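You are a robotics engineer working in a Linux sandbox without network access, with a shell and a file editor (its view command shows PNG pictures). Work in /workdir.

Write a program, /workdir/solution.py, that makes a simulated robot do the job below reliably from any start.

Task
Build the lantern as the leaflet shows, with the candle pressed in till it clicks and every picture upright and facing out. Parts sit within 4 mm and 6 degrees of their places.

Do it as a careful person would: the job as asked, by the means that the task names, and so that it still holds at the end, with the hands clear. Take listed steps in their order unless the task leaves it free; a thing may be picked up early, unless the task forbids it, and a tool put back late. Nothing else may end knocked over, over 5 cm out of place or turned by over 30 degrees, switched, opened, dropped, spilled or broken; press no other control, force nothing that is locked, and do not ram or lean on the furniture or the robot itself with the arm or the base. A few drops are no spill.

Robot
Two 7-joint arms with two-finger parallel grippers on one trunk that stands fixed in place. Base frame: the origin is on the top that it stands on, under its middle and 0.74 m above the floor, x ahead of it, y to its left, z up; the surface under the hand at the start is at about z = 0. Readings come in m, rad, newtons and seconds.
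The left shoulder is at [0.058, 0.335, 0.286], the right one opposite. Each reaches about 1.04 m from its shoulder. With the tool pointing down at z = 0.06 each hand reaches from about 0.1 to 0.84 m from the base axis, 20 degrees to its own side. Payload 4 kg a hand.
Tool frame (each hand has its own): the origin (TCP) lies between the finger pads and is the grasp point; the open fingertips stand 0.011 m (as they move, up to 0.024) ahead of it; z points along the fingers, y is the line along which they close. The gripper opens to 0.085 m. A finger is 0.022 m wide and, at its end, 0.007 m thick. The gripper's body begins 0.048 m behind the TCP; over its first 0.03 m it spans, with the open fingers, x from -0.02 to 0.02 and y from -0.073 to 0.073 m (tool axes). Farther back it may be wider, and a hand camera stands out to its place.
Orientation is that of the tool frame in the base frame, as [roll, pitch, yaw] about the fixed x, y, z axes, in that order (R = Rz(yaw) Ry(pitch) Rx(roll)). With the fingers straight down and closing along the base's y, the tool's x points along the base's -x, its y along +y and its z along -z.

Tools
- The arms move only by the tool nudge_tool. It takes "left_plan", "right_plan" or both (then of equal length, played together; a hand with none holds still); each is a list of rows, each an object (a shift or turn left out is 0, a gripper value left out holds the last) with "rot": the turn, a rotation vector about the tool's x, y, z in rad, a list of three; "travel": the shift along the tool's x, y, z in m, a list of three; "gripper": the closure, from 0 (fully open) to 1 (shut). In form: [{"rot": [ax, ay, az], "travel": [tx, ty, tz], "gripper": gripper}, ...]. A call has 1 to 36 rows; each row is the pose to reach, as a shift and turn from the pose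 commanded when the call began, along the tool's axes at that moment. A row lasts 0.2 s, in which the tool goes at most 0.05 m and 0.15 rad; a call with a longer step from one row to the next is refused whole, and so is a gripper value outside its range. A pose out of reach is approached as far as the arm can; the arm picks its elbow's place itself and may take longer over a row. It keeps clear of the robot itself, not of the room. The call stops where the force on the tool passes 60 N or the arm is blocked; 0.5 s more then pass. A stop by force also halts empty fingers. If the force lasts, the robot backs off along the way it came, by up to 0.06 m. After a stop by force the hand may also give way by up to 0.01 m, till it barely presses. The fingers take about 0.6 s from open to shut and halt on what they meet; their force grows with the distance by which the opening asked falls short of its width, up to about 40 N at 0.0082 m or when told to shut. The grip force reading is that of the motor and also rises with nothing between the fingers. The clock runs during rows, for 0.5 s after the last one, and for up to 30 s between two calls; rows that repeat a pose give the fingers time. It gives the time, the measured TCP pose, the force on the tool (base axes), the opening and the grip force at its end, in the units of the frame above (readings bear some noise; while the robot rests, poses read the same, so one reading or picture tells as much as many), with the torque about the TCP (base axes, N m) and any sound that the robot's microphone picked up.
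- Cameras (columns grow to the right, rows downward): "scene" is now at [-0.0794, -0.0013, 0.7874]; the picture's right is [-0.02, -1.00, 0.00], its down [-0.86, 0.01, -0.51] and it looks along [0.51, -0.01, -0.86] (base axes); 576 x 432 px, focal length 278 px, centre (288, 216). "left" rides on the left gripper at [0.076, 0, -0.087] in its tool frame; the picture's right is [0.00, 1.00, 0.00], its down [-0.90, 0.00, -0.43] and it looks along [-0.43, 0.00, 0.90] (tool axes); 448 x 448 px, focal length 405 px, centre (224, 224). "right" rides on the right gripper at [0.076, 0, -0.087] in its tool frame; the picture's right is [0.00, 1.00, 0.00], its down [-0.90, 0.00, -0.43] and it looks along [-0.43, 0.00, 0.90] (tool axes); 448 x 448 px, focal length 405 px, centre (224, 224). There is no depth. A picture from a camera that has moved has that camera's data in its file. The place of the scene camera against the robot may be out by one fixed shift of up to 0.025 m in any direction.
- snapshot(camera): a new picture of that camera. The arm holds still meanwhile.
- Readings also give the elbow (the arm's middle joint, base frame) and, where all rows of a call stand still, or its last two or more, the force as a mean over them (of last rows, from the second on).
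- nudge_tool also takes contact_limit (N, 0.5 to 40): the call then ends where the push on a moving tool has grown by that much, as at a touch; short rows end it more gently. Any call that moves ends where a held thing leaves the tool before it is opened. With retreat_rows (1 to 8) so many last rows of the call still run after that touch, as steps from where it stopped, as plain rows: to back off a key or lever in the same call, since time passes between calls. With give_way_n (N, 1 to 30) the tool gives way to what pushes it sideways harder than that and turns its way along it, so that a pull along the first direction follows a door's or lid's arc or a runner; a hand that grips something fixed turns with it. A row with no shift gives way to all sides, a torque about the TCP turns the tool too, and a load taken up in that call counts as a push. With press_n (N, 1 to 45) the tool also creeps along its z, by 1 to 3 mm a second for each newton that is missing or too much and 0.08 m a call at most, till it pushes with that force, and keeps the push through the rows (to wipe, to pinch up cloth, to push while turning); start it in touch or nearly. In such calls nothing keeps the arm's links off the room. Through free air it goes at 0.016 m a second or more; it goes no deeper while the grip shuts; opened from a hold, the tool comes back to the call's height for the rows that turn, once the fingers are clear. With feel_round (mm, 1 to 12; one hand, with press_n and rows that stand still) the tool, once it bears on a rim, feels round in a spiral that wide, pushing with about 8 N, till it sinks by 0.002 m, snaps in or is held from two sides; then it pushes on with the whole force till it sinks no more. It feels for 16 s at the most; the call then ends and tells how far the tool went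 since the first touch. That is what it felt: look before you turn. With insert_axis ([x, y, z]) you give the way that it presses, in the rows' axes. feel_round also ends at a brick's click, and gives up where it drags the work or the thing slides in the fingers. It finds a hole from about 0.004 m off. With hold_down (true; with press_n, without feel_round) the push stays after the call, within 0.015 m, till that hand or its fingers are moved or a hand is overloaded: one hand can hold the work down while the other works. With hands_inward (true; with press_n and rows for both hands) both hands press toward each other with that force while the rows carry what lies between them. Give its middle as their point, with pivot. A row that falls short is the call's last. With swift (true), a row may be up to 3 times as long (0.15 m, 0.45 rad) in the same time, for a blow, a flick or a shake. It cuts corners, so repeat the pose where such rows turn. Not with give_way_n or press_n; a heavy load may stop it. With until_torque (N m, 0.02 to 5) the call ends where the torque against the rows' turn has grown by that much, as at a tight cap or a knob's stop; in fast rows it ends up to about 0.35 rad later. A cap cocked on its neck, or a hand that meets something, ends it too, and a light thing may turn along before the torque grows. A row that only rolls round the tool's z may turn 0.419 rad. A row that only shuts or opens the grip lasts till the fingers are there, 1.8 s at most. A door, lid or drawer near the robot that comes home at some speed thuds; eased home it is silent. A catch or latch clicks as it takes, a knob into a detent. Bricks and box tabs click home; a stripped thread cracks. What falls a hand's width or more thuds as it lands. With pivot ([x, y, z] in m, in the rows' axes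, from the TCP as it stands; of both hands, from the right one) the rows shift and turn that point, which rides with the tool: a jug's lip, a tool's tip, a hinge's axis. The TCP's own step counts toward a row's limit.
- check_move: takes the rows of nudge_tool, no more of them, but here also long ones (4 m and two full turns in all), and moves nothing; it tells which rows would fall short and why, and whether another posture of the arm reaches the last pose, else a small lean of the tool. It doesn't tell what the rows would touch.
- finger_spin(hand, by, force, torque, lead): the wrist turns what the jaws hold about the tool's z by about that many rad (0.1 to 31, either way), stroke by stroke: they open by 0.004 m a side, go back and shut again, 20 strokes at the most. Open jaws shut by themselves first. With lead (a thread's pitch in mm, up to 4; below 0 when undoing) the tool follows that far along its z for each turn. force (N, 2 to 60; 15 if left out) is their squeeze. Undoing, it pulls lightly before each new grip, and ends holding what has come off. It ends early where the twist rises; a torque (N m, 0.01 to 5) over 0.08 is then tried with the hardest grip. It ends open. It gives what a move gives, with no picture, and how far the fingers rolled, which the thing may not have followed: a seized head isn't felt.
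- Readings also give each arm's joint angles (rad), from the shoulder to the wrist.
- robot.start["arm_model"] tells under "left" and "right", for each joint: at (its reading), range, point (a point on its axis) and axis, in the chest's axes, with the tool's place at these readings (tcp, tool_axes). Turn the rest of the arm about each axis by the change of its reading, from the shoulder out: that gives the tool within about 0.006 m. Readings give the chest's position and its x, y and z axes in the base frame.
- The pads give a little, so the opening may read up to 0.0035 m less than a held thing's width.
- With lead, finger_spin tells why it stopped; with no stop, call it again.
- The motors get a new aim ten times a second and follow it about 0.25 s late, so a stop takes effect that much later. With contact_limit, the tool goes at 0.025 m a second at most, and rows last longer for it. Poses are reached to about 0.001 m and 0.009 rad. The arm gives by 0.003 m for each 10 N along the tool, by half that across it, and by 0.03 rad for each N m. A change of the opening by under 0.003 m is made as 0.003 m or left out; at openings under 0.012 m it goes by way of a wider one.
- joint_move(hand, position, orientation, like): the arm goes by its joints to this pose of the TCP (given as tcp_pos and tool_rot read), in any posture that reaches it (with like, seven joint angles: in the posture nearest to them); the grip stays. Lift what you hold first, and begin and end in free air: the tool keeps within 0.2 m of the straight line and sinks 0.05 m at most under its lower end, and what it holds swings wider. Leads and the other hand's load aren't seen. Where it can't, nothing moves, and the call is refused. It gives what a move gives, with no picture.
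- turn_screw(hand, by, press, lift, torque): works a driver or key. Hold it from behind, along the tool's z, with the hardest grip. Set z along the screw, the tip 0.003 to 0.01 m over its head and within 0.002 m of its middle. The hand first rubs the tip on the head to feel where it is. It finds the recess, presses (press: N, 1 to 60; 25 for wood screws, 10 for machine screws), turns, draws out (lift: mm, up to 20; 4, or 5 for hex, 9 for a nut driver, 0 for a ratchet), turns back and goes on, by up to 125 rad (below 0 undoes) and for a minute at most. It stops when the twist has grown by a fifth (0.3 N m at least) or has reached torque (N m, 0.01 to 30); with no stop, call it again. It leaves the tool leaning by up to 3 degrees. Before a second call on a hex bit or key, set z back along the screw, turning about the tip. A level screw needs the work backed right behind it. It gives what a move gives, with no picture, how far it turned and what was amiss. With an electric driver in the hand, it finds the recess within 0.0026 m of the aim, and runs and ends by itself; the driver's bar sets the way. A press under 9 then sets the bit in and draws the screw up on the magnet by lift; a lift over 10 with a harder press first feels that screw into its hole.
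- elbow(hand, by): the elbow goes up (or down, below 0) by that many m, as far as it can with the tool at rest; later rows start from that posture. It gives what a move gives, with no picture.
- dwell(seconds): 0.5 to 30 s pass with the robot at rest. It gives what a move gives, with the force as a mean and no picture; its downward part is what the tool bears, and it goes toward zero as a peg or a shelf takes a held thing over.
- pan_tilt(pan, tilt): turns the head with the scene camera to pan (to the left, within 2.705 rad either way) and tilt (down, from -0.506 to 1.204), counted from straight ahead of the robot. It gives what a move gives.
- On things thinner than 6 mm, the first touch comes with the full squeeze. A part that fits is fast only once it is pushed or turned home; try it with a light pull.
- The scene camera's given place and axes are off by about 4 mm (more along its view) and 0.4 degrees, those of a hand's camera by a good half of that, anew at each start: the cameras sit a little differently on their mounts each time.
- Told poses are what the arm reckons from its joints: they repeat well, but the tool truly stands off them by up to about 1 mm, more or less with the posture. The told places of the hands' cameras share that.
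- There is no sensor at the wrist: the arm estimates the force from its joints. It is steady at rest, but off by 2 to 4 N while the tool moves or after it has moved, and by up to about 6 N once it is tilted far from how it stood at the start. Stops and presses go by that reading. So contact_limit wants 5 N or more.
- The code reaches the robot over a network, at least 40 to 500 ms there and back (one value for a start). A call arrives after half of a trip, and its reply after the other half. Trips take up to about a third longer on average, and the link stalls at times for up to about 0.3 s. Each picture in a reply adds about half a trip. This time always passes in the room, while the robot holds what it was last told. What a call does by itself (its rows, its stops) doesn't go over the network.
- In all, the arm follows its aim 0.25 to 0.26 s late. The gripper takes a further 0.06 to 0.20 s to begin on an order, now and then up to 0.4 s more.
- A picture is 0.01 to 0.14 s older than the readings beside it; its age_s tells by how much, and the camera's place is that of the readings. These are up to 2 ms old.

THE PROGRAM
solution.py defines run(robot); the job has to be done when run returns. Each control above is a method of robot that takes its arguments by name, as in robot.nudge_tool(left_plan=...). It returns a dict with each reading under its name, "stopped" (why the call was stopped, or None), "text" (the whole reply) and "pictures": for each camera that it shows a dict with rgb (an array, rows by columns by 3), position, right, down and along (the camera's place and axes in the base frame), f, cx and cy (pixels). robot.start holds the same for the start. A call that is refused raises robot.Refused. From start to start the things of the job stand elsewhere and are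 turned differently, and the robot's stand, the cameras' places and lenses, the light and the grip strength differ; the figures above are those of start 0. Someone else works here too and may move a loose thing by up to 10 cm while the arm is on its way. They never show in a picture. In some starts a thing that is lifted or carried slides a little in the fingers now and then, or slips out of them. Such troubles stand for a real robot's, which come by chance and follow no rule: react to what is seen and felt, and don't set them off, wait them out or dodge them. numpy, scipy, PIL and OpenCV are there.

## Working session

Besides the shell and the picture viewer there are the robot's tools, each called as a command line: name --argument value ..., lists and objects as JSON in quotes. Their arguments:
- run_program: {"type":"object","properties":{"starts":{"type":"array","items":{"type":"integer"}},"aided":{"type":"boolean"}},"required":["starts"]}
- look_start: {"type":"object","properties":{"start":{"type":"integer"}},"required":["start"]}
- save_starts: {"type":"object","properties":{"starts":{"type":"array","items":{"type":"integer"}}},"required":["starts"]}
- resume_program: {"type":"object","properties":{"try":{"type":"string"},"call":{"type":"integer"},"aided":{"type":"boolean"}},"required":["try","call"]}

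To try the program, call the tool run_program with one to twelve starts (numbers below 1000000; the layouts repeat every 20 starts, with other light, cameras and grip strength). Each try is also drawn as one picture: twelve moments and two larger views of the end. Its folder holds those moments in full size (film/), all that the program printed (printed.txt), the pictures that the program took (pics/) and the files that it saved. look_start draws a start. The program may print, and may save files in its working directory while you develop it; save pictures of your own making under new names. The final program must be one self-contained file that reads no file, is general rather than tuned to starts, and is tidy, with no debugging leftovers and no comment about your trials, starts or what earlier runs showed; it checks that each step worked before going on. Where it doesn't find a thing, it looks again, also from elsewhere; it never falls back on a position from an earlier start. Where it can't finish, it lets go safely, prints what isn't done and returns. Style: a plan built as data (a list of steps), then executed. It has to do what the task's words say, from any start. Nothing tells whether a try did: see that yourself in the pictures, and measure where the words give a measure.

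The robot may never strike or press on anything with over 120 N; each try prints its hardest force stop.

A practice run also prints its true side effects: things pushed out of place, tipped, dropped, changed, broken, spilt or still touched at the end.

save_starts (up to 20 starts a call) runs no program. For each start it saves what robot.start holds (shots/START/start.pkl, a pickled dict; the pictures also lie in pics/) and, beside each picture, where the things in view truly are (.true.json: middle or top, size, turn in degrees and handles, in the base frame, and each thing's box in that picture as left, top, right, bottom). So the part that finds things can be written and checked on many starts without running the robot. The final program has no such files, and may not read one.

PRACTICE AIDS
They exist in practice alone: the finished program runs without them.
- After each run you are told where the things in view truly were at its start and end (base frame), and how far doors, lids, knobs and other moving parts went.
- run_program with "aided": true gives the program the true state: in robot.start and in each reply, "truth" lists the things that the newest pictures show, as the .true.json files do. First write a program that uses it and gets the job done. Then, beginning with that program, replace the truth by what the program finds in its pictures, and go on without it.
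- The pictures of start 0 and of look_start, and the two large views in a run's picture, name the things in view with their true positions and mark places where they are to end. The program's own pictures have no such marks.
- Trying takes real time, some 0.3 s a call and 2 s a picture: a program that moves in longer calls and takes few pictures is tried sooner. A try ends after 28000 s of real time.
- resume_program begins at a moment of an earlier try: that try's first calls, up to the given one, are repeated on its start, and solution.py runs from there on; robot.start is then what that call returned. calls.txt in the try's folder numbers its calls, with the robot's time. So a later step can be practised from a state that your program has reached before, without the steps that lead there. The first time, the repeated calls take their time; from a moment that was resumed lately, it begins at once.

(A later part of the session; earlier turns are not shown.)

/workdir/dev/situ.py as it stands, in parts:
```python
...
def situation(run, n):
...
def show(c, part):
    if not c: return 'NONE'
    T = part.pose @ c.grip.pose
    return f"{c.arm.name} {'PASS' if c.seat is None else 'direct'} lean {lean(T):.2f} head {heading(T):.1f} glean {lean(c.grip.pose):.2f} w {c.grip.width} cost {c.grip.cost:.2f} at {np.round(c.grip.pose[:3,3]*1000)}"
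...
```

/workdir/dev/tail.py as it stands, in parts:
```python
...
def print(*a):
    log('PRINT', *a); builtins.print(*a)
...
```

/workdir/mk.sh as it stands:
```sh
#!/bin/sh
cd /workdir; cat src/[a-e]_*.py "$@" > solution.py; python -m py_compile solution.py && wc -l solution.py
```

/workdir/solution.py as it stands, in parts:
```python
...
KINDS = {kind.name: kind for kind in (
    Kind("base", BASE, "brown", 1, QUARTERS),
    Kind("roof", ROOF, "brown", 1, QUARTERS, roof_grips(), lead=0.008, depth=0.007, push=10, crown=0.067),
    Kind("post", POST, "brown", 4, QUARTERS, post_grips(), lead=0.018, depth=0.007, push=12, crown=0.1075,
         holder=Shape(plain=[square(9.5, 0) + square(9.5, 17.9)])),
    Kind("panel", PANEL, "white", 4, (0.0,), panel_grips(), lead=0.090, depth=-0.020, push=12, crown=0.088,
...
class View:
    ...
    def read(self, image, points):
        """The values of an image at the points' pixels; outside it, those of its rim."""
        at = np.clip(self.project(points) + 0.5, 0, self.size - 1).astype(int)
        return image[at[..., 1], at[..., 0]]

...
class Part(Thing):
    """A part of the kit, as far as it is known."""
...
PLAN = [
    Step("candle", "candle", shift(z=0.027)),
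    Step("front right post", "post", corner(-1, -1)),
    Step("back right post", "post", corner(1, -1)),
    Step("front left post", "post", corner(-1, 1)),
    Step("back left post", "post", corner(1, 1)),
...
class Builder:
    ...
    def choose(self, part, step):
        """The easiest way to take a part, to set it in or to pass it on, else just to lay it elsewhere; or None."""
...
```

```bash
cd /workdir && cat > tmp/c55.py <<'EOF'
exec(open('/workdir/dev/situ.py').read().split("if __name__ == '__main__':\n  for run")[0])
for run, n, a, c in (('055_start175', '135', '341.5 70. 21.3', '-0.249 -0.148 -2.042'), ('055_start181', '128', '404.7 149.7 8.', '0.003 0.002 2.936')):
    b, L = situation(run, n); K = KINDS['roof']; part = Part(K.shape, b.P(a, c), K.colour, K); b.loose.append(part)
    print(run, show(b.choose(part, PLAN[-1]), part))
EOF
python tmp/c55.py; ./mk.sh; cmp solution.py runs/051_start265/solution.py && echo same file as runs 050 and 051
```

```text
055_start175 left direct lean 0.24 head 2.7 glean 0.00 w 0.0216 cost 0.00 at [-0.  0. 65.]
055_start181 left direct lean 0.00 head 2.9 glean 0.00 w 0.0216 cost 0.00 at [-0.  0. 65.]
1699 solution.py
same file as runs 050 and 051
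```

run_program --starts '[3100,4701,5322,6843,7264,8185,9406,10527,11648,12769,13890,14911]'

```text
start 3100: the program ran to its end; ended at 671 s after 307 calls; force stops 0; side effects: none; picture: runs/056_start3100/film.png
truly, at the start (base frame, m): grooved post middle [0.275, 0.225, 0.062], turned -90.0 degrees; grooved post middle [0.275, 0.3, 0.062], turned -90.0 degrees; grooved post middle [0.395, 0.225, 0.062], turned -90.0 degrees; grooved post middle [0.395, 0.3, 0.062], turned -90.0 degrees; picture panel middle [0.266, -0.2, 0.052], turned -90.0 degrees; picture panel middle [0.266, -0.325, 0.052], turned -90.0 degrees; picture panel middle [0.396, -0.2, 0.052], turned -90.0 degrees; picture panel middle [0.396, -0.325, 0.052], turned -90.0 degrees; lantern roof middle [0.415, 0.12, 0.042], turned -90.0 degrees; electric candle middle [0.26, 0.1, 0.035], turned -90.0 degrees; lantern base middle [0.335, -0.04, 0.025], turned -90.0 degrees; lantern leaflet middle [0.633, -0.043, 0.133], turned -89.0 degrees; lantern kit board middle [0.345, -0.04, 0.013], turned -90.0 degrees
truly, at the end (base frame, m): grooved post middle [0.293, 0.002, 0.07], turned -180.0 degrees; grooved post middle [0.293, -0.082, 0.07], turned -90.0 degrees; picture panel middle [0.293, -0.041, 0.078], turned -90.0 degrees; lantern roof middle [0.336, -0.042, 0.15], turned 180.0 degrees; lantern base middle [0.335, -0.04, 0.025], turned -90.0 degrees; lantern kit board middle [0.345, -0.04, 0.013], turned -90.0 degrees; lantern leaflet middle [0.633, -0.043, 0.133], turned -89.0 degrees
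right panel: the panel slipped out of the right hand.
The lantern is built.

start 4701: the program ran to its end; ended at 583 s after 290 calls; force stops 0; side effects: none; picture: runs/056_start4701/film.png
truly, at the start (base frame, m): grooved post middle [0.275, 0.275, 0.062], turned -90.0 degrees; grooved post middle [0.275, 0.35, 0.062], turned -90.0 degrees; grooved post middle [0.395, 0.275, 0.062], turned -90.0 degrees; grooved post middle [0.395, 0.35, 0.062], turned -90.0 degrees; picture panel middle [0.266, -0.15, 0.052], turned -90.0 degrees; picture panel middle [0.266, -0.275, 0.052], turned -90.0 degrees; picture panel middle [0.396, -0.15, 0.052], turned -90.0 degrees; picture panel middle [0.396, -0.275, 0.052], turned -90.0 degrees; lantern roof middle [0.415, 0.17, 0.042], turned -90.0 degrees; electric candle middle [0.26, 0.15, 0.035], turned -90.0 degrees; lantern leaflet middle [0.633, -0.027, 0.133], turned -90.0 degrees; lantern base middle [0.335, 0.01, 0.025], turned -90.0 degrees; lantern kit board middle [0.345, 0.01, 0.013], turned -90.0 degrees
truly, at the end (base frame, m): grooved post middle [0.293, -0.032, 0.07], turned -90.0 degrees; grooved post middle [0.293, 0.052, 0.07], turned -180.0 degrees; picture panel middle [0.293, 0.01, 0.078], turned -90.0 degrees; lantern roof middle [0.336, 0.009, 0.15], turned -180.0 degrees; lantern base middle [0.335, 0.01, 0.025], turned -90.0 degrees; lantern kit board middle [0.345, 0.01, 0.013], turned -90.0 degrees; lantern leaflet middle [0.633, -0.027, 0.133], turned -90.0 degrees
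The lantern is built.

start 5322: the program ran to its end; ended at 618 s after 282 calls; force stops 0; side effects: none; picture: runs/056_start5322/film.png
truly, at the start (base frame, m): grooved post middle [0.225, 0.225, 0.062], turned -90.0 degrees; grooved post middle [0.225, 0.3, 0.062], turned -90.0 degrees; grooved post middle [0.345, 0.225, 0.062], turned -90.0 degrees; grooved post middle [0.345, 0.3, 0.062], turned -90.0 degrees; picture panel middle [0.216, -0.2, 0.052], turned -90.0 degrees; picture panel middle [0.217, -0.325, 0.052], turned -90.0 degrees; picture panel middle [0.346, -0.2, 0.052], turned -90.0 degrees; picture panel middle [0.347, -0.325, 0.052], turned -90.0 degrees; lantern roof middle [0.365, 0.12, 0.042], turned -90.0 degrees; electric candle middle [0.21, 0.1, 0.035], turned -90.0 degrees; lantern leaflet middle [0.583, -0.06, 0.133], turned -88.0 degrees; lantern base middle [0.285, -0.04, 0.025], turned -90.0 degrees; lantern kit board middle [0.295, -0.04, 0.013], turned -90.0 degrees
truly, at the end (base frame, m): grooved post middle [0.243, -0.082, 0.07], turned -90.0 degrees; grooved post middle [0.243, 0.003, 0.07], turned -180.0 degrees; picture panel middle [0.243, -0.04, 0.078], turned -90.0 degrees; lantern roof middle [0.285, -0.04, 0.15], turned -180.0 degrees; lantern base middle [0.285, -0.04, 0.025], turned -90.0 degrees; lantern kit board middle [0.295, -0.04, 0.013], turned -90.0 degrees; lantern leaflet middle [0.583, -0.06, 0.133], turned -88.0 degrees
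The lantern is built.

start 6843: the program ran to its end; ended at 671 s after 300 calls; force stops 0; side effects: none; picture: runs/056_start6843/film.png
truly, at the start (base frame, m): grooved post middle [0.275, 0.125, 0.062], turned -90.0 degrees; grooved post middle [0.275, 0.2, 0.062], turned -90.0 degrees; grooved post middle [0.395, 0.125, 0.062], turned -90.0 degrees; grooved post middle [0.395, 0.2, 0.062], turned -90.0 degrees; picture panel middle [0.266, -0.3, 0.052], turned -90.0 degrees; picture panel middle [0.266, -0.425, 0.052], turned -90.0 degrees; picture panel middle [0.396, -0.3, 0.052], turned -90.0 degrees; picture panel middle [0.396, -0.425, 0.052], turned -90.0 degrees; lantern roof middle [0.415, 0.02, 0.042], turned -90.0 degrees; electric candle middle [0.26, 0.0, 0.035], turned -90.0 degrees; lantern base middle [0.335, -0.14, 0.025], turned -90.0 degrees; lantern kit board middle [0.345, -0.14, 0.013], turned -90.0 degrees; lantern leaflet middle [0.638, -0.144, 0.133], turned -90.0 degrees
truly, at the end (base frame, m): grooved post middle [0.293, -0.098, 0.07], turned -180.0 degrees; grooved post middle [0.293, -0.182, 0.07], turned -90.0 degrees; picture panel middle [0.294, -0.14, 0.078], turned -90.0 degrees; lantern roof middle [0.336, -0.139, 0.15], turned 180.0 degrees
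The lantern is built.

start 7264: the program ran to its end; ended at 641 s after 300 calls; force stops 0; side effects: none; picture: runs/056_start7264/film.png
truly, at the start (base frame, m): grooved post middle [0.225, 0.225, 0.062], turned -90.0 degrees; grooved post middle [0.225, 0.3, 0.062], turned -90.0 degrees; grooved post middle [0.345, 0.225, 0.062], turned -90.0 degrees; grooved post middle [0.345, 0.3, 0.062], turned -90.0 degrees; picture panel middle [0.216, -0.2, 0.052], turned -90.0 degrees; picture panel middle [0.217, -0.325, 0.052], turned -90.0 degrees; picture panel middle [0.346, -0.2, 0.052], turned -90.0 degrees; picture panel middle [0.347, -0.325, 0.052], turned -90.0 degrees; lantern roof middle [0.365, 0.12, 0.042], turned -90.0 degrees; electric candle middle [0.21, 0.1, 0.035], turned -90.0 degrees; lantern leaflet middle [0.582, -0.07, 0.133], turned -92.0 degrees; lantern base middle [0.285, -0.04, 0.025], turned -90.0 degrees; lantern kit board middle [0.295, -0.04, 0.013], turned -90.0 degrees
truly, at the end (base frame, m): grooved post middle [0.243, -0.082, 0.07], turned -90.0 degrees; grooved post middle [0.243, 0.002, 0.07], turned 180.0 degrees; picture panel middle [0.243, -0.041, 0.078], turned -90.0 degrees; lantern roof middle [0.285, -0.041, 0.15], turned -180.0 degrees; lantern base middle [0.285, -0.04, 0.025], turned -90.0 degrees; lantern kit board middle [0.295, -0.04, 0.013], turned -90.0 degrees; lantern leaflet middle [0.582, -0.07, 0.133], turned -92.0 degrees
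The lantern is built.

start 8185: the program ran to its end; ended at 849 s after 357 calls; force stops 0; side effects: none; picture: runs/056_start8185/film.png
truly, at the start (base frame, m): grooved post middle [0.225, 0.225, 0.062], turned -90.0 degrees; grooved post middle [0.225, 0.3, 0.062], turned -90.0 degrees; grooved post middle [0.345, 0.225, 0.062], turned -90.0 degrees; grooved post middle [0.345, 0.3, 0.062], turned -90.0 degrees; picture panel middle [0.216, -0.2, 0.052], turned -90.0 degrees; picture panel middle [0.216, -0.325, 0.052], turned -90.0 degrees; picture panel middle [0.346, -0.2, 0.052], turned -90.0 degrees; picture panel middle [0.346, -0.325, 0.052], turned -90.0 degrees; lantern roof middle [0.365, 0.12, 0.042], turned -90.0 degrees; electric candle middle [0.21, 0.1, 0.035], turned -90.0 degrees; lantern leaflet middle [0.559, -0.098, 0.133], turned -90.0 degrees; lantern base middle [0.285, -0.04, 0.025], turned -90.0 degrees; lantern kit board middle [0.295, -0.04, 0.013], turned -90.0 degrees
truly, at the end (base frame, m): grooved post middle [0.243, -0.082, 0.07], turned -90.0 degrees; grooved post middle [0.243, 0.002, 0.07], turned 180.0 degrees; picture panel middle [0.243, -0.04, 0.078], turned -90.0 degrees; lantern roof middle [0.286, -0.041, 0.15], turned -180.0 degrees; lantern base middle [0.285, -0.04, 0.025], turned -90.0 degrees; lantern kit board middle [0.295, -0.04, 0.013], turned -90.0 degrees
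right panel: the panel slipped out of the right hand.
The lantern is built.

start 9406: the program ran to its end; ended at 710 s after 308 calls; force stops 0; side effects: none; picture: runs/056_start9406/film.png
truly, at the start (base frame, m): grooved post middle [0.275, 0.175, 0.062], turned -90.0 degrees; grooved post middle [0.275, 0.25, 0.062], turned -90.0 degrees; grooved post middle [0.395, 0.175, 0.062], turned -90.0 degrees; grooved post middle [0.395, 0.25, 0.062], turned -90.0 degrees; picture panel middle [0.267, -0.25, 0.052], turned -90.0 degrees; picture panel middle [0.267, -0.375, 0.052], turned -90.0 degrees; picture panel middle [0.397, -0.25, 0.052], turned -90.0 degrees; picture panel middle [0.397, -0.375, 0.052], turned -90.0 degrees; lantern roof middle [0.415, 0.07, 0.042], turned -90.0 degrees; electric candle middle [0.26, 0.05, 0.035], turned -90.0 degrees; lantern leaflet middle [0.627, -0.153, 0.133], turned -93.0 degrees; lantern base middle [0.335, -0.09, 0.025], turned -90.0 degrees; lantern kit board middle [0.345, -0.09, 0.013], turned -90.0 degrees
truly, at the end (base frame, m): grooved post middle [0.293, -0.132, 0.07], turned -90.0 degrees; grooved post middle [0.293, -0.048, 0.07], turned -180.0 degrees; picture panel middle [0.293, -0.09, 0.078], turned -90.0 degrees; lantern roof middle [0.337, -0.091, 0.15], turned 180.0 degrees
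The lantern is built.

start 10527: the program ran to its end; ended at 621 s after 299 calls; force stops 0; side effects: none; picture: runs/056_start10527/film.png
truly, at the start (base frame, m): grooved post middle [0.275, 0.175, 0.062], turned -90.0 degrees; grooved post middle [0.275, 0.25, 0.062], turned -90.0 degrees; grooved post middle [0.395, 0.175, 0.062], turned -90.0 degrees; grooved post middle [0.395, 0.25, 0.062], turned -90.0 degrees; picture panel middle [0.267, -0.25, 0.052], turned -90.0 degrees; picture panel middle [0.267, -0.375, 0.052], turned -90.0 degrees; picture panel middle [0.397, -0.25, 0.052], turned -90.0 degrees; picture panel middle [0.397, -0.375, 0.052], turned -90.0 degrees; lantern roof middle [0.415, 0.07, 0.042], turned -90.0 degrees; electric candle middle [0.26, 0.05, 0.035], turned -90.0 degrees; lantern leaflet middle [0.635, -0.18, 0.133], turned -90.0 degrees; lantern base middle [0.335, -0.09, 0.025], turned -90.0 degrees; lantern kit board middle [0.345, -0.09, 0.013], turned -90.0 degrees
truly, at the end (base frame, m): grooved post middle [0.293, -0.048, 0.07], turned -180.0 degrees; grooved post middle [0.293, -0.132, 0.07], turned -90.0 degrees; picture panel middle [0.293, -0.09, 0.078], turned -90.0 degrees; lantern roof middle [0.335, -0.09, 0.15], turned 180.0 degrees; lantern base middle [0.335, -0.09, 0.025], turned -90.0 degrees
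The lantern is built.

start 11648: the program ran to its end; ended at 708 s after 312 calls; force stops 0; side effects: none; picture: runs/056_start11648/film.png
truly, at the start (base frame, m): grooved post middle [0.225, 0.225, 0.062], turned -90.0 degrees; grooved post middle [0.225, 0.3, 0.062], turned -90.0 degrees; grooved post middle [0.345, 0.225, 0.062], turned -90.0 degrees; grooved post middle [0.345, 0.3, 0.062], turned -90.0 degrees; picture panel middle [0.216, -0.2, 0.052], turned -90.0 degrees; picture panel middle [0.217, -0.325, 0.052], turned -90.0 degrees; picture panel middle [0.346, -0.2, 0.052], turned -90.0 degrees; picture panel middle [0.347, -0.325, 0.052], turned -90.0 degrees; lantern roof middle [0.365, 0.12, 0.042], turned -90.0 degrees; electric candle middle [0.21, 0.1, 0.035], turned -90.0 degrees; lantern leaflet middle [0.56, -0.129, 0.133], turned -90.0 degrees; lantern base middle [0.285, -0.04, 0.025], turned -90.0 degrees; lantern kit board middle [0.295, -0.04, 0.013], turned -90.0 degrees
truly, at the end (base frame, m): grooved post middle [0.243, -0.082, 0.07], turned -90.0 degrees; grooved post middle [0.243, 0.002, 0.07], turned -180.0 degrees; picture panel middle [0.243, -0.04, 0.078], turned -90.0 degrees; lantern roof middle [0.285, -0.041, 0.15], turned 180.0 degrees; lantern base middle [0.285, -0.04, 0.025], turned -90.0 degrees; lantern kit board middle [0.295, -0.04, 0.013], turned -90.0 degrees
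front left post: the post slipped out of the left hand.
The lantern is built.

start 12769: the program ran to its end; ended at 563 s after 297 calls; force stops 0; side effects: none; picture: runs/056_start12769/film.png
truly, at the start (base frame, m): grooved post middle [0.225, 0.225, 0.062], turned -90.0 degrees; grooved post middle [0.225, 0.3, 0.062], turned -90.0 degrees; grooved post middle [0.345, 0.225, 0.062], turned -90.0 degrees; grooved post middle [0.345, 0.3, 0.062], turned -90.0 degrees; picture panel middle [0.216, -0.2, 0.052], turned -90.0 degrees; picture panel middle [0.217, -0.325, 0.052], turned -90.0 degrees; picture panel middle [0.346, -0.2, 0.052], turned -90.0 degrees; picture panel middle [0.347, -0.325, 0.052], turned -90.0 degrees; lantern roof middle [0.365, 0.12, 0.042], turned -90.0 degrees; electric candle middle [0.21, 0.1, 0.035], turned -90.0 degrees; lantern leaflet middle [0.567, -0.147, 0.133], turned -91.0 degrees; lantern base middle [0.285, -0.04, 0.025], turned -90.0 degrees; lantern kit board middle [0.295, -0.04, 0.013], turned -90.0 degrees
truly, at the end (base frame, m): grooved post middle [0.243, -0.082, 0.07], turned -90.0 degrees; grooved post middle [0.243, 0.002, 0.07], turned -180.0 degrees; picture panel middle [0.243, -0.041, 0.078], turned -90.0 degrees; lantern roof middle [0.285, -0.04, 0.15], turned -180.0 degrees; lantern base middle [0.285, -0.04, 0.025], turned -90.0 degrees; lantern kit board middle [0.295, -0.04, 0.013], turned -90.0 degrees
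The lantern is built.

start 13890: the program ran to its end; ended at 1174 s after 492 calls; force stops 0; side effects: none; picture: runs/056_start13890/film.png
truly, at the start (base frame, m): grooved post middle [0.275, 0.175, 0.062], turned -90.0 degrees; grooved post middle [0.275, 0.25, 0.062], turned -90.0 degrees; grooved post middle [0.395, 0.175, 0.062], turned -90.0 degrees; grooved post middle [0.395, 0.25, 0.062], turned -90.0 degrees; picture panel middle [0.267, -0.25, 0.052], turned -90.0 degrees; picture panel middle [0.267, -0.375, 0.052], turned -90.0 degrees; picture panel middle [0.397, -0.25, 0.052], turned -90.0 degrees; picture panel middle [0.397, -0.375, 0.052], turned -90.0 degrees; lantern roof middle [0.415, 0.07, 0.042], turned -90.0 degrees; electric candle middle [0.26, 0.05, 0.035], turned -90.0 degrees; lantern leaflet middle [0.625, -0.09, 0.133], turned -90.0 degrees; lantern base middle [0.335, -0.09, 0.025], turned -90.0 degrees; lantern kit board middle [0.345, -0.09, 0.013], turned -90.0 degrees
truly, at the end (base frame, m): grooved post middle [0.293, -0.049, 0.07], turned -180.0 degrees; grooved post middle [0.293, -0.133, 0.07], turned -90.0 degrees; picture panel middle [0.293, -0.09, 0.078], turned -90.0 degrees; lantern roof middle [0.334, -0.091, 0.15], turned -180.0 degrees
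right panel: the panel slipped out of the right hand.
front panel: it does not sit as it should.
The lantern is built.

start 14911: the program ran to its end; ended at 566 s after 283 calls; force stops 0; side effects: none; picture: runs/056_start14911/film.png
truly, at the start (base frame, m): grooved post middle [0.225, 0.225, 0.062], turned -90.0 degrees; grooved post middle [0.225, 0.3, 0.062], turned -90.0 degrees; grooved post middle [0.345, 0.225, 0.062], turned -90.0 degrees; grooved post middle [0.345, 0.3, 0.062], turned -90.0 degrees; picture panel middle [0.216, -0.2, 0.052], turned -90.0 degrees; picture panel middle [0.217, -0.325, 0.052], turned -90.0 degrees; picture panel middle [0.346, -0.2, 0.052], turned -90.0 degrees; picture panel middle [0.347, -0.325, 0.052], turned -90.0 degrees; lantern roof middle [0.365, 0.12, 0.042], turned -90.0 degrees; electric candle middle [0.21, 0.1, 0.035], turned -90.0 degrees; lantern leaflet middle [0.575, -0.04, 0.133], turned -90.0 degrees; lantern base middle [0.285, -0.04, 0.025], turned -90.0 degrees; lantern kit board middle [0.295, -0.04, 0.013], turned -90.0 degrees
truly, at the end (base frame, m): grooved post middle [0.243, -0.082, 0.07], turned -90.0 degrees; grooved post middle [0.243, 0.002, 0.07], turned 180.0 degrees; picture panel middle [0.243, -0.04, 0.078], turned -90.0 degrees; lantern roof middle [0.285, -0.04, 0.15], turned -180.0 degrees; lantern leaflet middle [0.575, -0.04, 0.133], turned -90.0 degrees; lantern base middle [0.285, -0.04, 0.025], turned -90.0 degrees; lantern kit board middle [0.295, -0.04, 0.013], turned -90.0 degrees
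The lantern is built.
```

```bash
cd /workdir && cmp solution.py tmp/solution_050.py && echo same && python dev/audit.py 056_start3100 056_start4701 056_start5322 056_start6843 056_start7264:.285:-.04 056_start8185:.285:-.04 056_start9406 056_start10527 056_start11648 056_start12769 056_start13890 056_start14911; ls -la tmp/z.png; cat dev/audit.py
```

```text
same
-rw-r--r-- 1 agent agent 2111045 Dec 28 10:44 tmp/z.png
# python dev/audit.py RUN... : per try, the candle, each wall seen from outside (rectified), and the last picture
import sys, glob, json, os, numpy as np, cv2
from PIL import Image, ImageDraw
BASES = {0: (.335, -.04), 1: (.335, .01), 3: (.335, -.14)}
for k in (6, 7, 10, 12, 14): BASES[k] = (.335, -.09)
for k in (2, 8, 9, 11, 13, 15, 16, 17, 18, 19): BASES[k] = (.285, -.04)
rows = []; S = 150
for run in sys.argv[1:]:
    run, *xy = run.split(':'); d = '/workdir/runs/' + run + '/pics/'
    c = np.array(list(map(float, xy)) or BASES[int(run.split('start')[1]) % 20]); P = []
    for f in sorted(glob.glob(d + '*.json'), key=lambda f: int(os.path.basename(f).split('_')[0])):
        if 'scene' in f or 'true' in f: continue
        j = json.load(open(f)); j = j.get('camera', j) if isinstance(j.get('camera'), dict) else j
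        R = np.array([j[k] for k in ('right', 'down', 'along')]); p = np.array(j['position'])
        x, z = -0.903 * R[1] - 0.43 * R[2], -0.43 * R[1] + 0.903 * R[2]
        P.append((f[:-5] + '.png', p, R, j['f'], j['cx'], j['cy'], p - 0.076 * x + 0.087 * z))
    def warp(q, corners):
        s = (np.array(corners) - q[1]) @ q[2].T; px = q[3] * s[:, :2] / s[:, 2:] + [q[4], q[5]]
        H = cv2.getPerspectiveTransform(np.float32(px), np.float32([[0, 0], [S, 0], [S, S], [0, S]]))
        im = Image.fromarray(cv2.warpPerspective(np.array(Image.open(q[0]).convert('RGB')), H, (S, S)))
        ImageDraw.Draw(im).text((2, 2), os.path.basename(q[0])[:-4], fill=(255, 0, 255)); return im
    ims = []
    q = [q for q in P if np.linalg.norm(q[6][:2] - c) < 0.01 and 0.13 < q[6][2] < 0.19][0]
    ims.append(warp(q, [(c[0] + a, c[1] + b, 0.04) for a, b in ((.07, .07), (.07, -.07), (-.07, -.07), (-.07, .07))]))
    for n in ((1, 0), (0, 1), (0, -1), (-1, 0)):
        n = np.array(n); r = np.array([-n[1], n[0]]); m = c + 0.042 * n
        Q = [q for q in P if np.linalg.norm(q[6][:2] - c - 0.112 * n) < 0.025 and 0.19 < q[6][2] < 0.25]
        ims.append(warp(Q[-1], [(*(m + a * r), z) for a, z in ((-.055, .135), (.055, .135), (.055, .025), (-.055, .025))]) if Q else Image.new('RGB', (S, S)))
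    ims.append(Image.open(P[-1][0]).convert('RGB').resize((S, S))); ImageDraw.Draw(ims[-1]).text((2, 2), run, fill=(255, 0, 255)); rows.append(ims)
h = -(-len(rows) // 2); W = Image.new('RGB', (S * 12 + 20, S * h))
for i, ims in enumerate(rows):
    for k, im in enumerate(ims): W.paste(im, (i // h * (6 * S + 20) + k * S, i % h * S))
W.save('/workdir/tmp/z.png')
```

View /workdir/tmp/z.png

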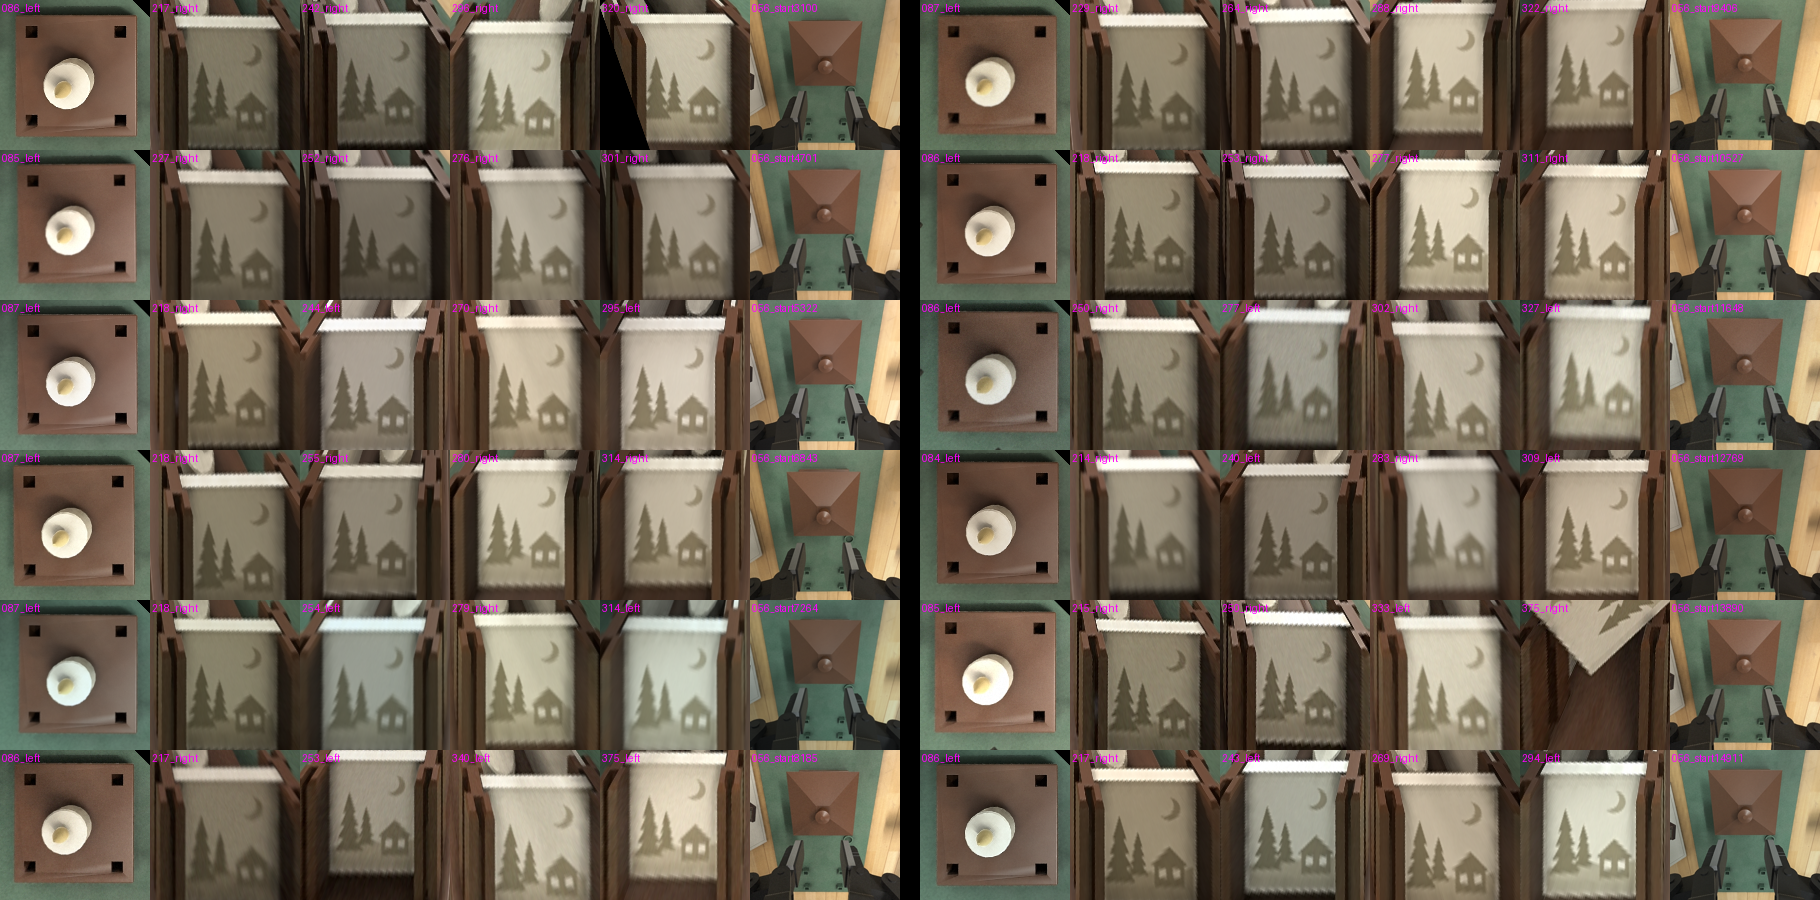

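```bash
cd /workdir && for r in runs/056_*; do echo "== $r"; cat $r/printed.txt | tail -8; done; cat dev/pics.py
```

```text
== runs/056_start10527
The lantern is built.
== runs/056_start11648
front left post: the post slipped out of the left hand.
The lantern is built.
== runs/056_start12769
The lantern is built.
== runs/056_start13890
right panel: the panel slipped out of the right hand.
front panel: it does not sit as it should.
The lantern is built.
== runs/056_start14911
The lantern is built.
== runs/056_start3100
right panel: the panel slipped out of the right hand.
The lantern is built.
== runs/056_start4701
The lantern is built.
== runs/056_start5322
The lantern is built.
== runs/056_start6843
The lantern is built.
== runs/056_start7264
The lantern is built.
== runs/056_start8185
right panel: the panel slipped out of the right hand.
The lantern is built.
== runs/056_start9406
The lantern is built.
import sys, os
from PIL import Image, ImageDraw
S = int(os.environ.get('S', 320)); C = int(os.environ.get('C', 4)); ims = []
for a in sys.argv[1:]:
    if 'start' in a: d = f'/workdir/runs/{a}/pics/'; continue
    f = next(x for x in os.listdir(d) if x.startswith(a + '_') and x.endswith('png'))
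    im = Image.open(d + f).convert('RGB').resize((S, S)); ImageDraw.Draw(im).text((4, 4), d[-13:-6] + ' ' + f, fill=(255, 0, 255)); ims.append(im)
W = Image.new('RGB', (C * S, -(-len(ims) // C) * S))
for i, im in enumerate(ims): W.paste(im, (i % C * S, i // C * S))
W.save('/workdir/tmp/z.png')
```

```bash
cd /workdir && ls runs/056_start13890/pics/*.png | sed 's/.*\///' | sort -n | tail -40 | tr '\n' ' '; echo; sed -n '330,470p' runs/056_start13890/calls.txt | cut -c1-200; ls runs/056_start13890
```

```text
400_left.png 402_left.png 404_left.png 410_right.png 412_right.png 414_right.png 419_left.png 421_left.png 423_left.png 426_left.png 428_left.png 431_left.png 437_right.png 439_right.png 441_right.png 447_left.png 449_left.png 451_left.png 454_left.png 456_left.png 458_left.png 465_right.png 475_left.png 477_left.png 479_left.png 481_left.png 486_left.png 495_left.png 497_left.png 499_left.png 505_left.png 510_left.png 512_left.png 514_left.png 516_left.png 521_left.png 528_left.png 530_left.png 532_left.png 539_left.png 
330 694.7 s snapshot
331 696.9 s nudge_tool
332 698.3 s nudge_tool
333 699.5 s nudge_tool
334 700.7 s nudge_tool
335 700.8 s snapshot
336 703.1 s nudge_tool
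337 717.6 s joint_move
338 720.8 s joint_move
339 722.2 s nudge_tool
340 723.1 s nudge_tool
341 723.2 s snapshot
342 726.5 s nudge_tool
343 726.6 s snapshot
344 729.1 s nudge_tool
345 729.2 s snapshot
346 732.5 s nudge_tool
347 732.6 s snapshot
348 749.3 s joint_move
349 750.1 s nudge_tool
350 750.2 s snapshot
351 753.6 s nudge_tool
352 753.7 s snapshot
353 756.2 s nudge_tool
354 756.3 s snapshot
355 759.6 s nudge_tool
356 759.7 s snapshot
357 776.0 s joint_move
358 776.8 s nudge_tool
359 776.9 s snapshot
360 781.0 s nudge_tool
361 781.1 s snapshot
362 785.2 s nudge_tool
363 785.3 s snapshot
364 802.8 s joint_move
365 807.0 s joint_move
366 808.8 s nudge_tool
367 809.6 s nudge_tool
368 809.7 s snapshot
369 813.8 s nudge_tool
370 813.9 s snapshot
371 818.0 s nudge_tool
372 818.1 s snapshot
373 852.2 s joint_move
374 855.1 s joint_move
375 855.9 s nudge_tool
376 856.0 s snapshot
377 860.1 s nudge_tool
378 860.2 s snapshot
379 863.5 s nudge_tool
380 863.6 s snapshot
381 885.7 s joint_move
382 886.7 s nudge_tool
383 886.8 s snapshot
384 889.3 s nudge_tool
385 889.4 s snapshot
386 893.7 s nudge_tool
387 896.5 s nudge_tool
388 896.6 s snapshot
389 912.3 s nudge_tool
390 923.8 s joint_move
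391 927.9 s joint_move
392 928.7 s nudge_tool
393 928.8 s snapshot
394 932.9 s nudge_tool
395 933.0 s snapshot
396 937.1 s nudge_tool
397 937.2 s snapshot
398 953.2 s nudge_tool
399 965.0 s joint_move
400 968.4 s joint_move
401 969.2 s nudge_tool
402 969.3 s snapshot
403 973.6 s nudge_tool
404 973.6 s snapshot
405 977.8 s nudge_tool
406 977.9 s snapshot
407 997.1 s joint_move
408 997.9 s nudge_tool
409 998.0 s snapshot
410 1002.1 s nudge_tool
411 1002.2 s snapshot
412 1006.3 s nudge_tool
413 1006.4 s snapshot
414 1034.9 s joint_move
415 1040.5 s joint_move
416 1042.0 s nudge_tool
417 1042.8 s nudge_tool
418 1044.0 s nudge_tool
419 1044.0 s snapshot
420 1045.3 s nudge_tool
421 1047.5 s nudge_tool
422 1048.7 s nudge_tool
423 1049.9 s nudge_tool
424 1052.4 s nudge_tool
425 1057.3 s joint_move
426 1058.3 s nudge_tool
427 1062.2 s joint_move
428 1063.0 s nudge_tool
429 1063.1 s snapshot
430 1066.4 s nudge_tool
431 1066.5 s snapshot
432 1069.0 s nudge_tool
433 1069.0 s snapshot
434 1072.3 s nudge_tool
435 1072.4 s snapshot
436 1077.1 s joint_move
437 1078.3 s nudge_tool
438 1079.1 s nudge_tool
439 1080.0 s nudge_tool
440 1080.1 s snapshot
441 1081.3 s nudge_tool
442 1083.5 s nudge_tool
443 1084.7 s nudge_tool
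444 1085.8 s nudge_tool
445 1087.3 s nudge_tool
446 1091.2 s joint_move
447 1092.4 s nudge_tool
448 1092.7 s snapshot
449 1096.0 s nudge_tool
450 1096.1 s snapshot
451 1097.2 s nudge_tool
452 1097.2 s snapshot
453 1098.3 s nudge_tool
454 1103.8 s nudge_tool
455 1104.8 s nudge_tool
456 1106.0 s nudge_tool
457 1107.3 s nudge_tool
458 1107.6 s snapshot
459 1110.8 s nudge_tool
460 1124.7 s joint_move
461 1126.0 s nudge_tool
462 1126.8 s nudge_tool
463 1126.9 s snapshot
464 1130.2 s nudge_tool
465 1130.3 s snapshot
466 1132.8 s nudge_tool
467 1132.9 s snapshot
468 1136.2 s nudge_tool
469 1136.3 s snapshot
470 1143.6 s joint_move
calls.txt
film
film.png
pics
printed.txt
solution.py
```

```bash
cd /workdir && ls runs/056_start13890/pics/*.png | sed 's/.*\///' | sort -n | awk -F_ '$1>=335' | tr '\n' ' '; echo; L=$(ls runs/056_start13890/pics/*.png | sed 's/.*\///' | sort -n | awk -F_ '$1>=355 && $1<=539 {print $1}' | uniq | tr '\n' ' '); S=225 C=8 python dev/pics.py 056_start13890 $L
```

```text
339_right.png 343_right.png 350_right.png 356_right.png 358_right.png 360_right.png 363_right.png 366_right.png 369_right.png 375_right.png 381_left.png 383_left.png 385_left.png 387_left.png 391_left.png 393_left.png 395_left.png 397_left.png 400_left.png 402_left.png 404_left.png 410_right.png 412_right.png 414_right.png 419_left.png 421_left.png 423_left.png 426_left.png 428_left.png 431_left.png 437_right.png 439_right.png 441_right.png 447_left.png 449_left.png 451_left.png 454_left.png 456_left.png 458_left.png 465_right.png 475_left.png 477_left.png 479_left.png 481_left.png 486_left.png 495_left.png 497_left.png 499_left.png 505_left.png 510_left.png 512_left.png 514_left.png 516_left.png 521_left.png 528_left.png 530_left.png 532_left.png 539_left.png 
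```

View /workdir/tmp/z.png

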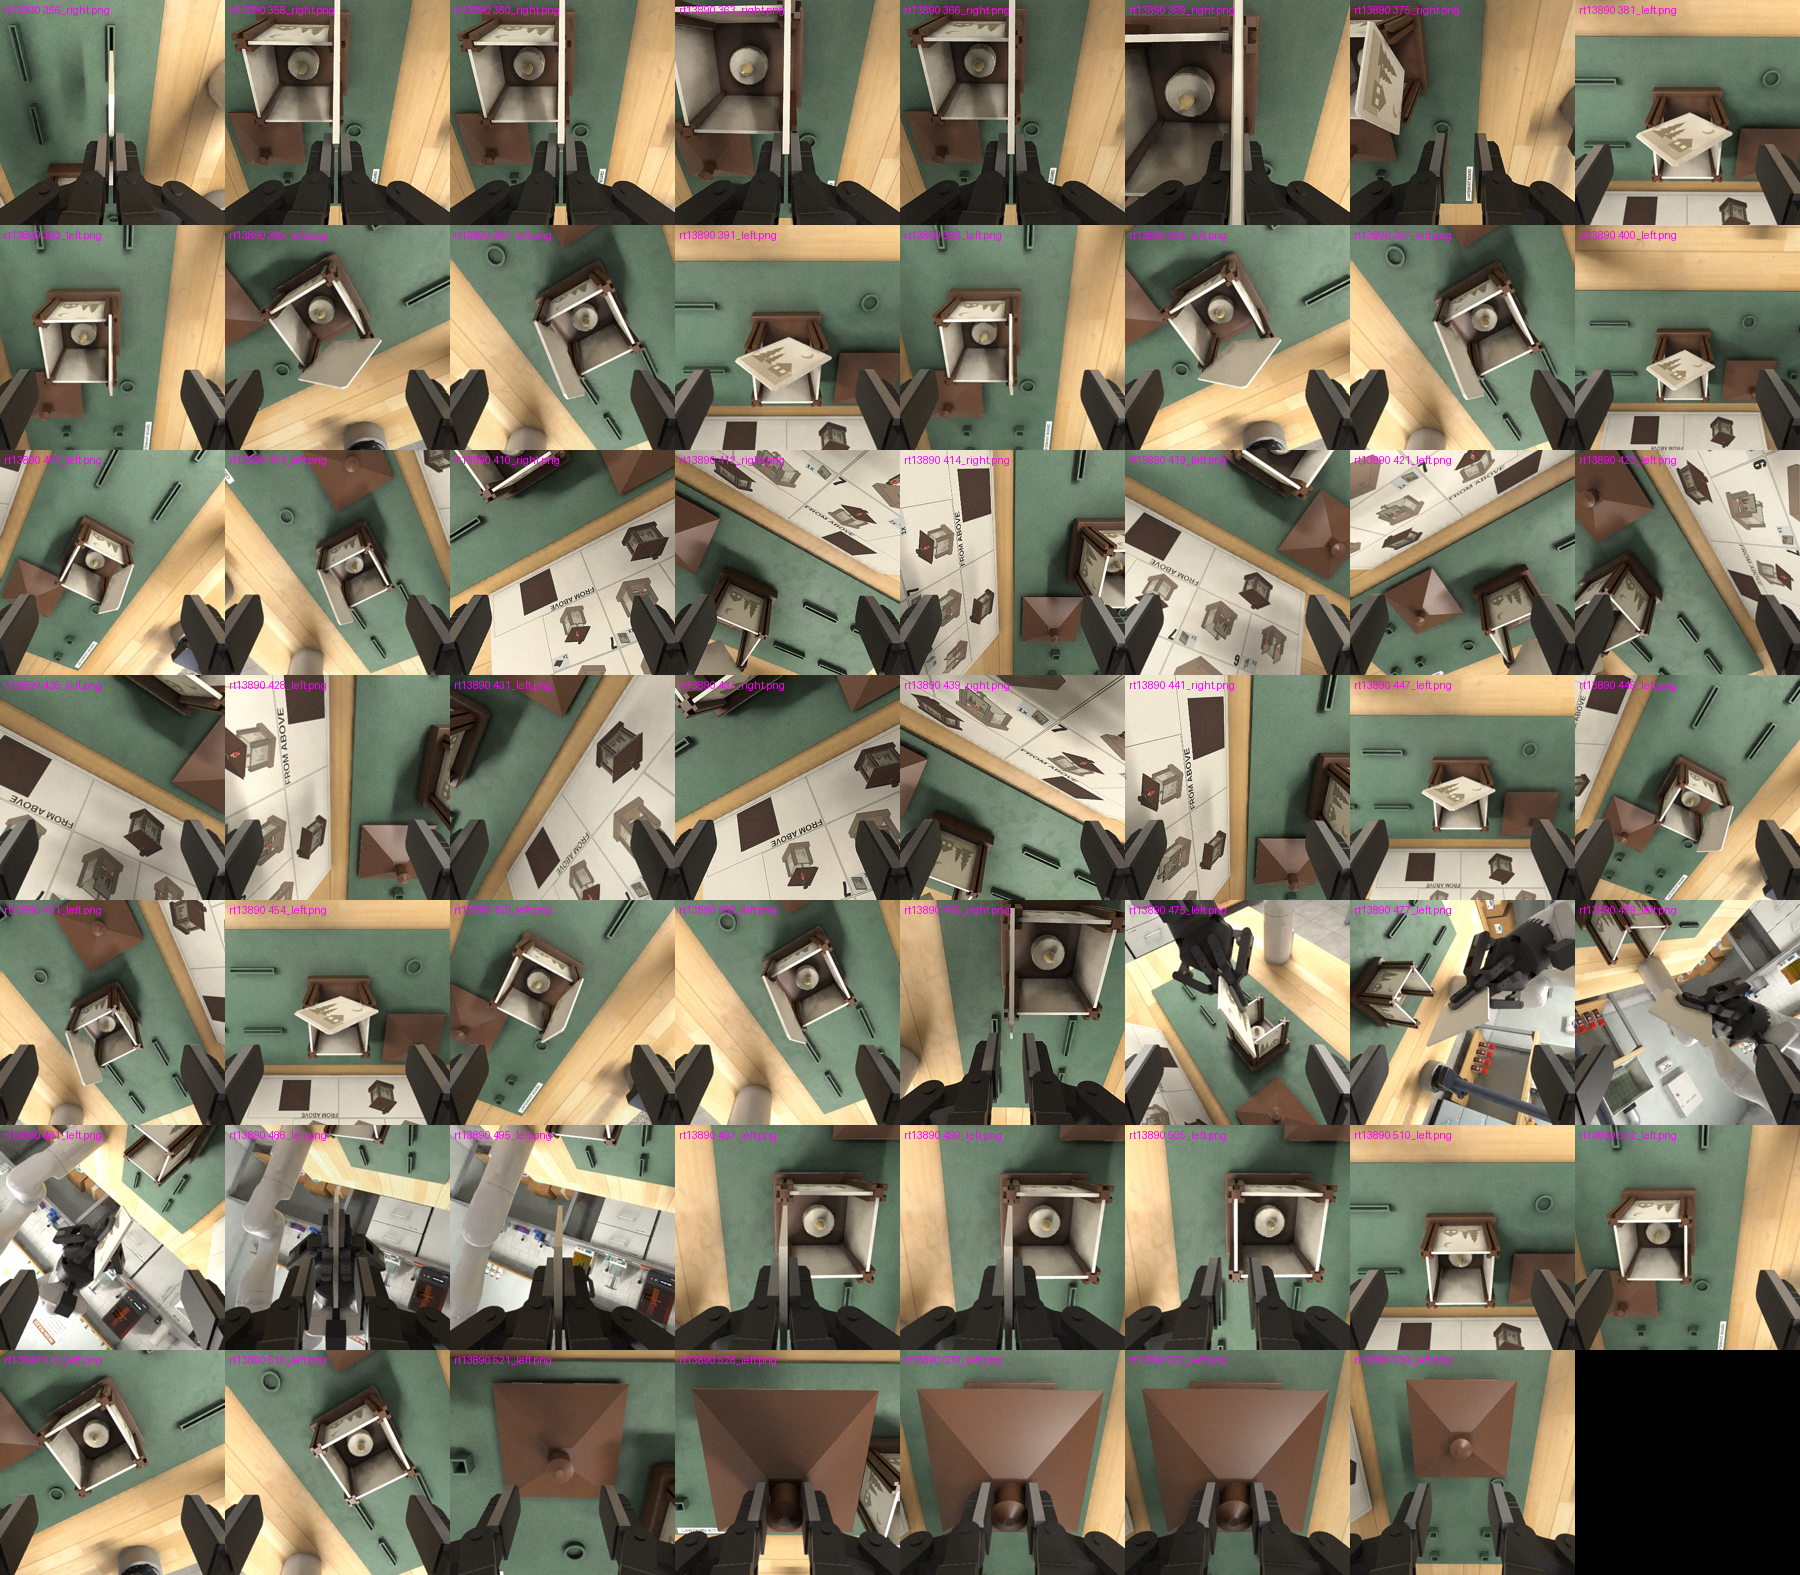

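View /workdir/runs/056_start13890/film.png

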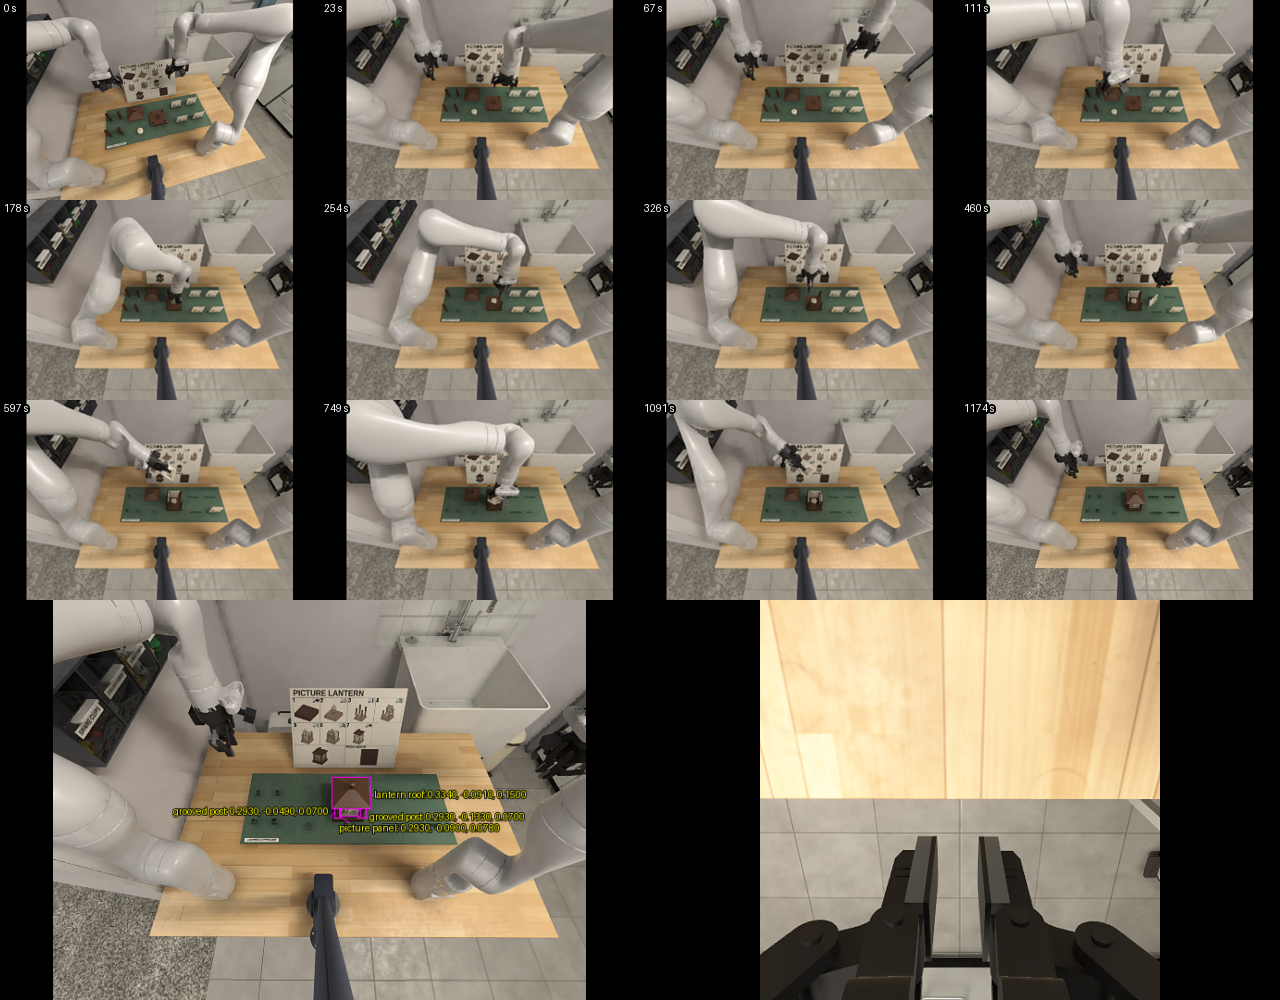

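```bash
cd /workdir && S=448 C=4 python dev/pics.py 056_start13890 356 358 360 363 366 369 375 510 && python - <<'E'
from PIL import Image
z=Image.open('tmp/z.png'); im=Image.open('runs/056_start13890/pics/510_left.png').convert('RGB').crop((130,160,320,350)).rotate(180).resize((448,448),Image.LANCZOS)
z.paste(im,(3*448,448)); z.save('tmp/z.png')
E
```

```text
(no output)
```

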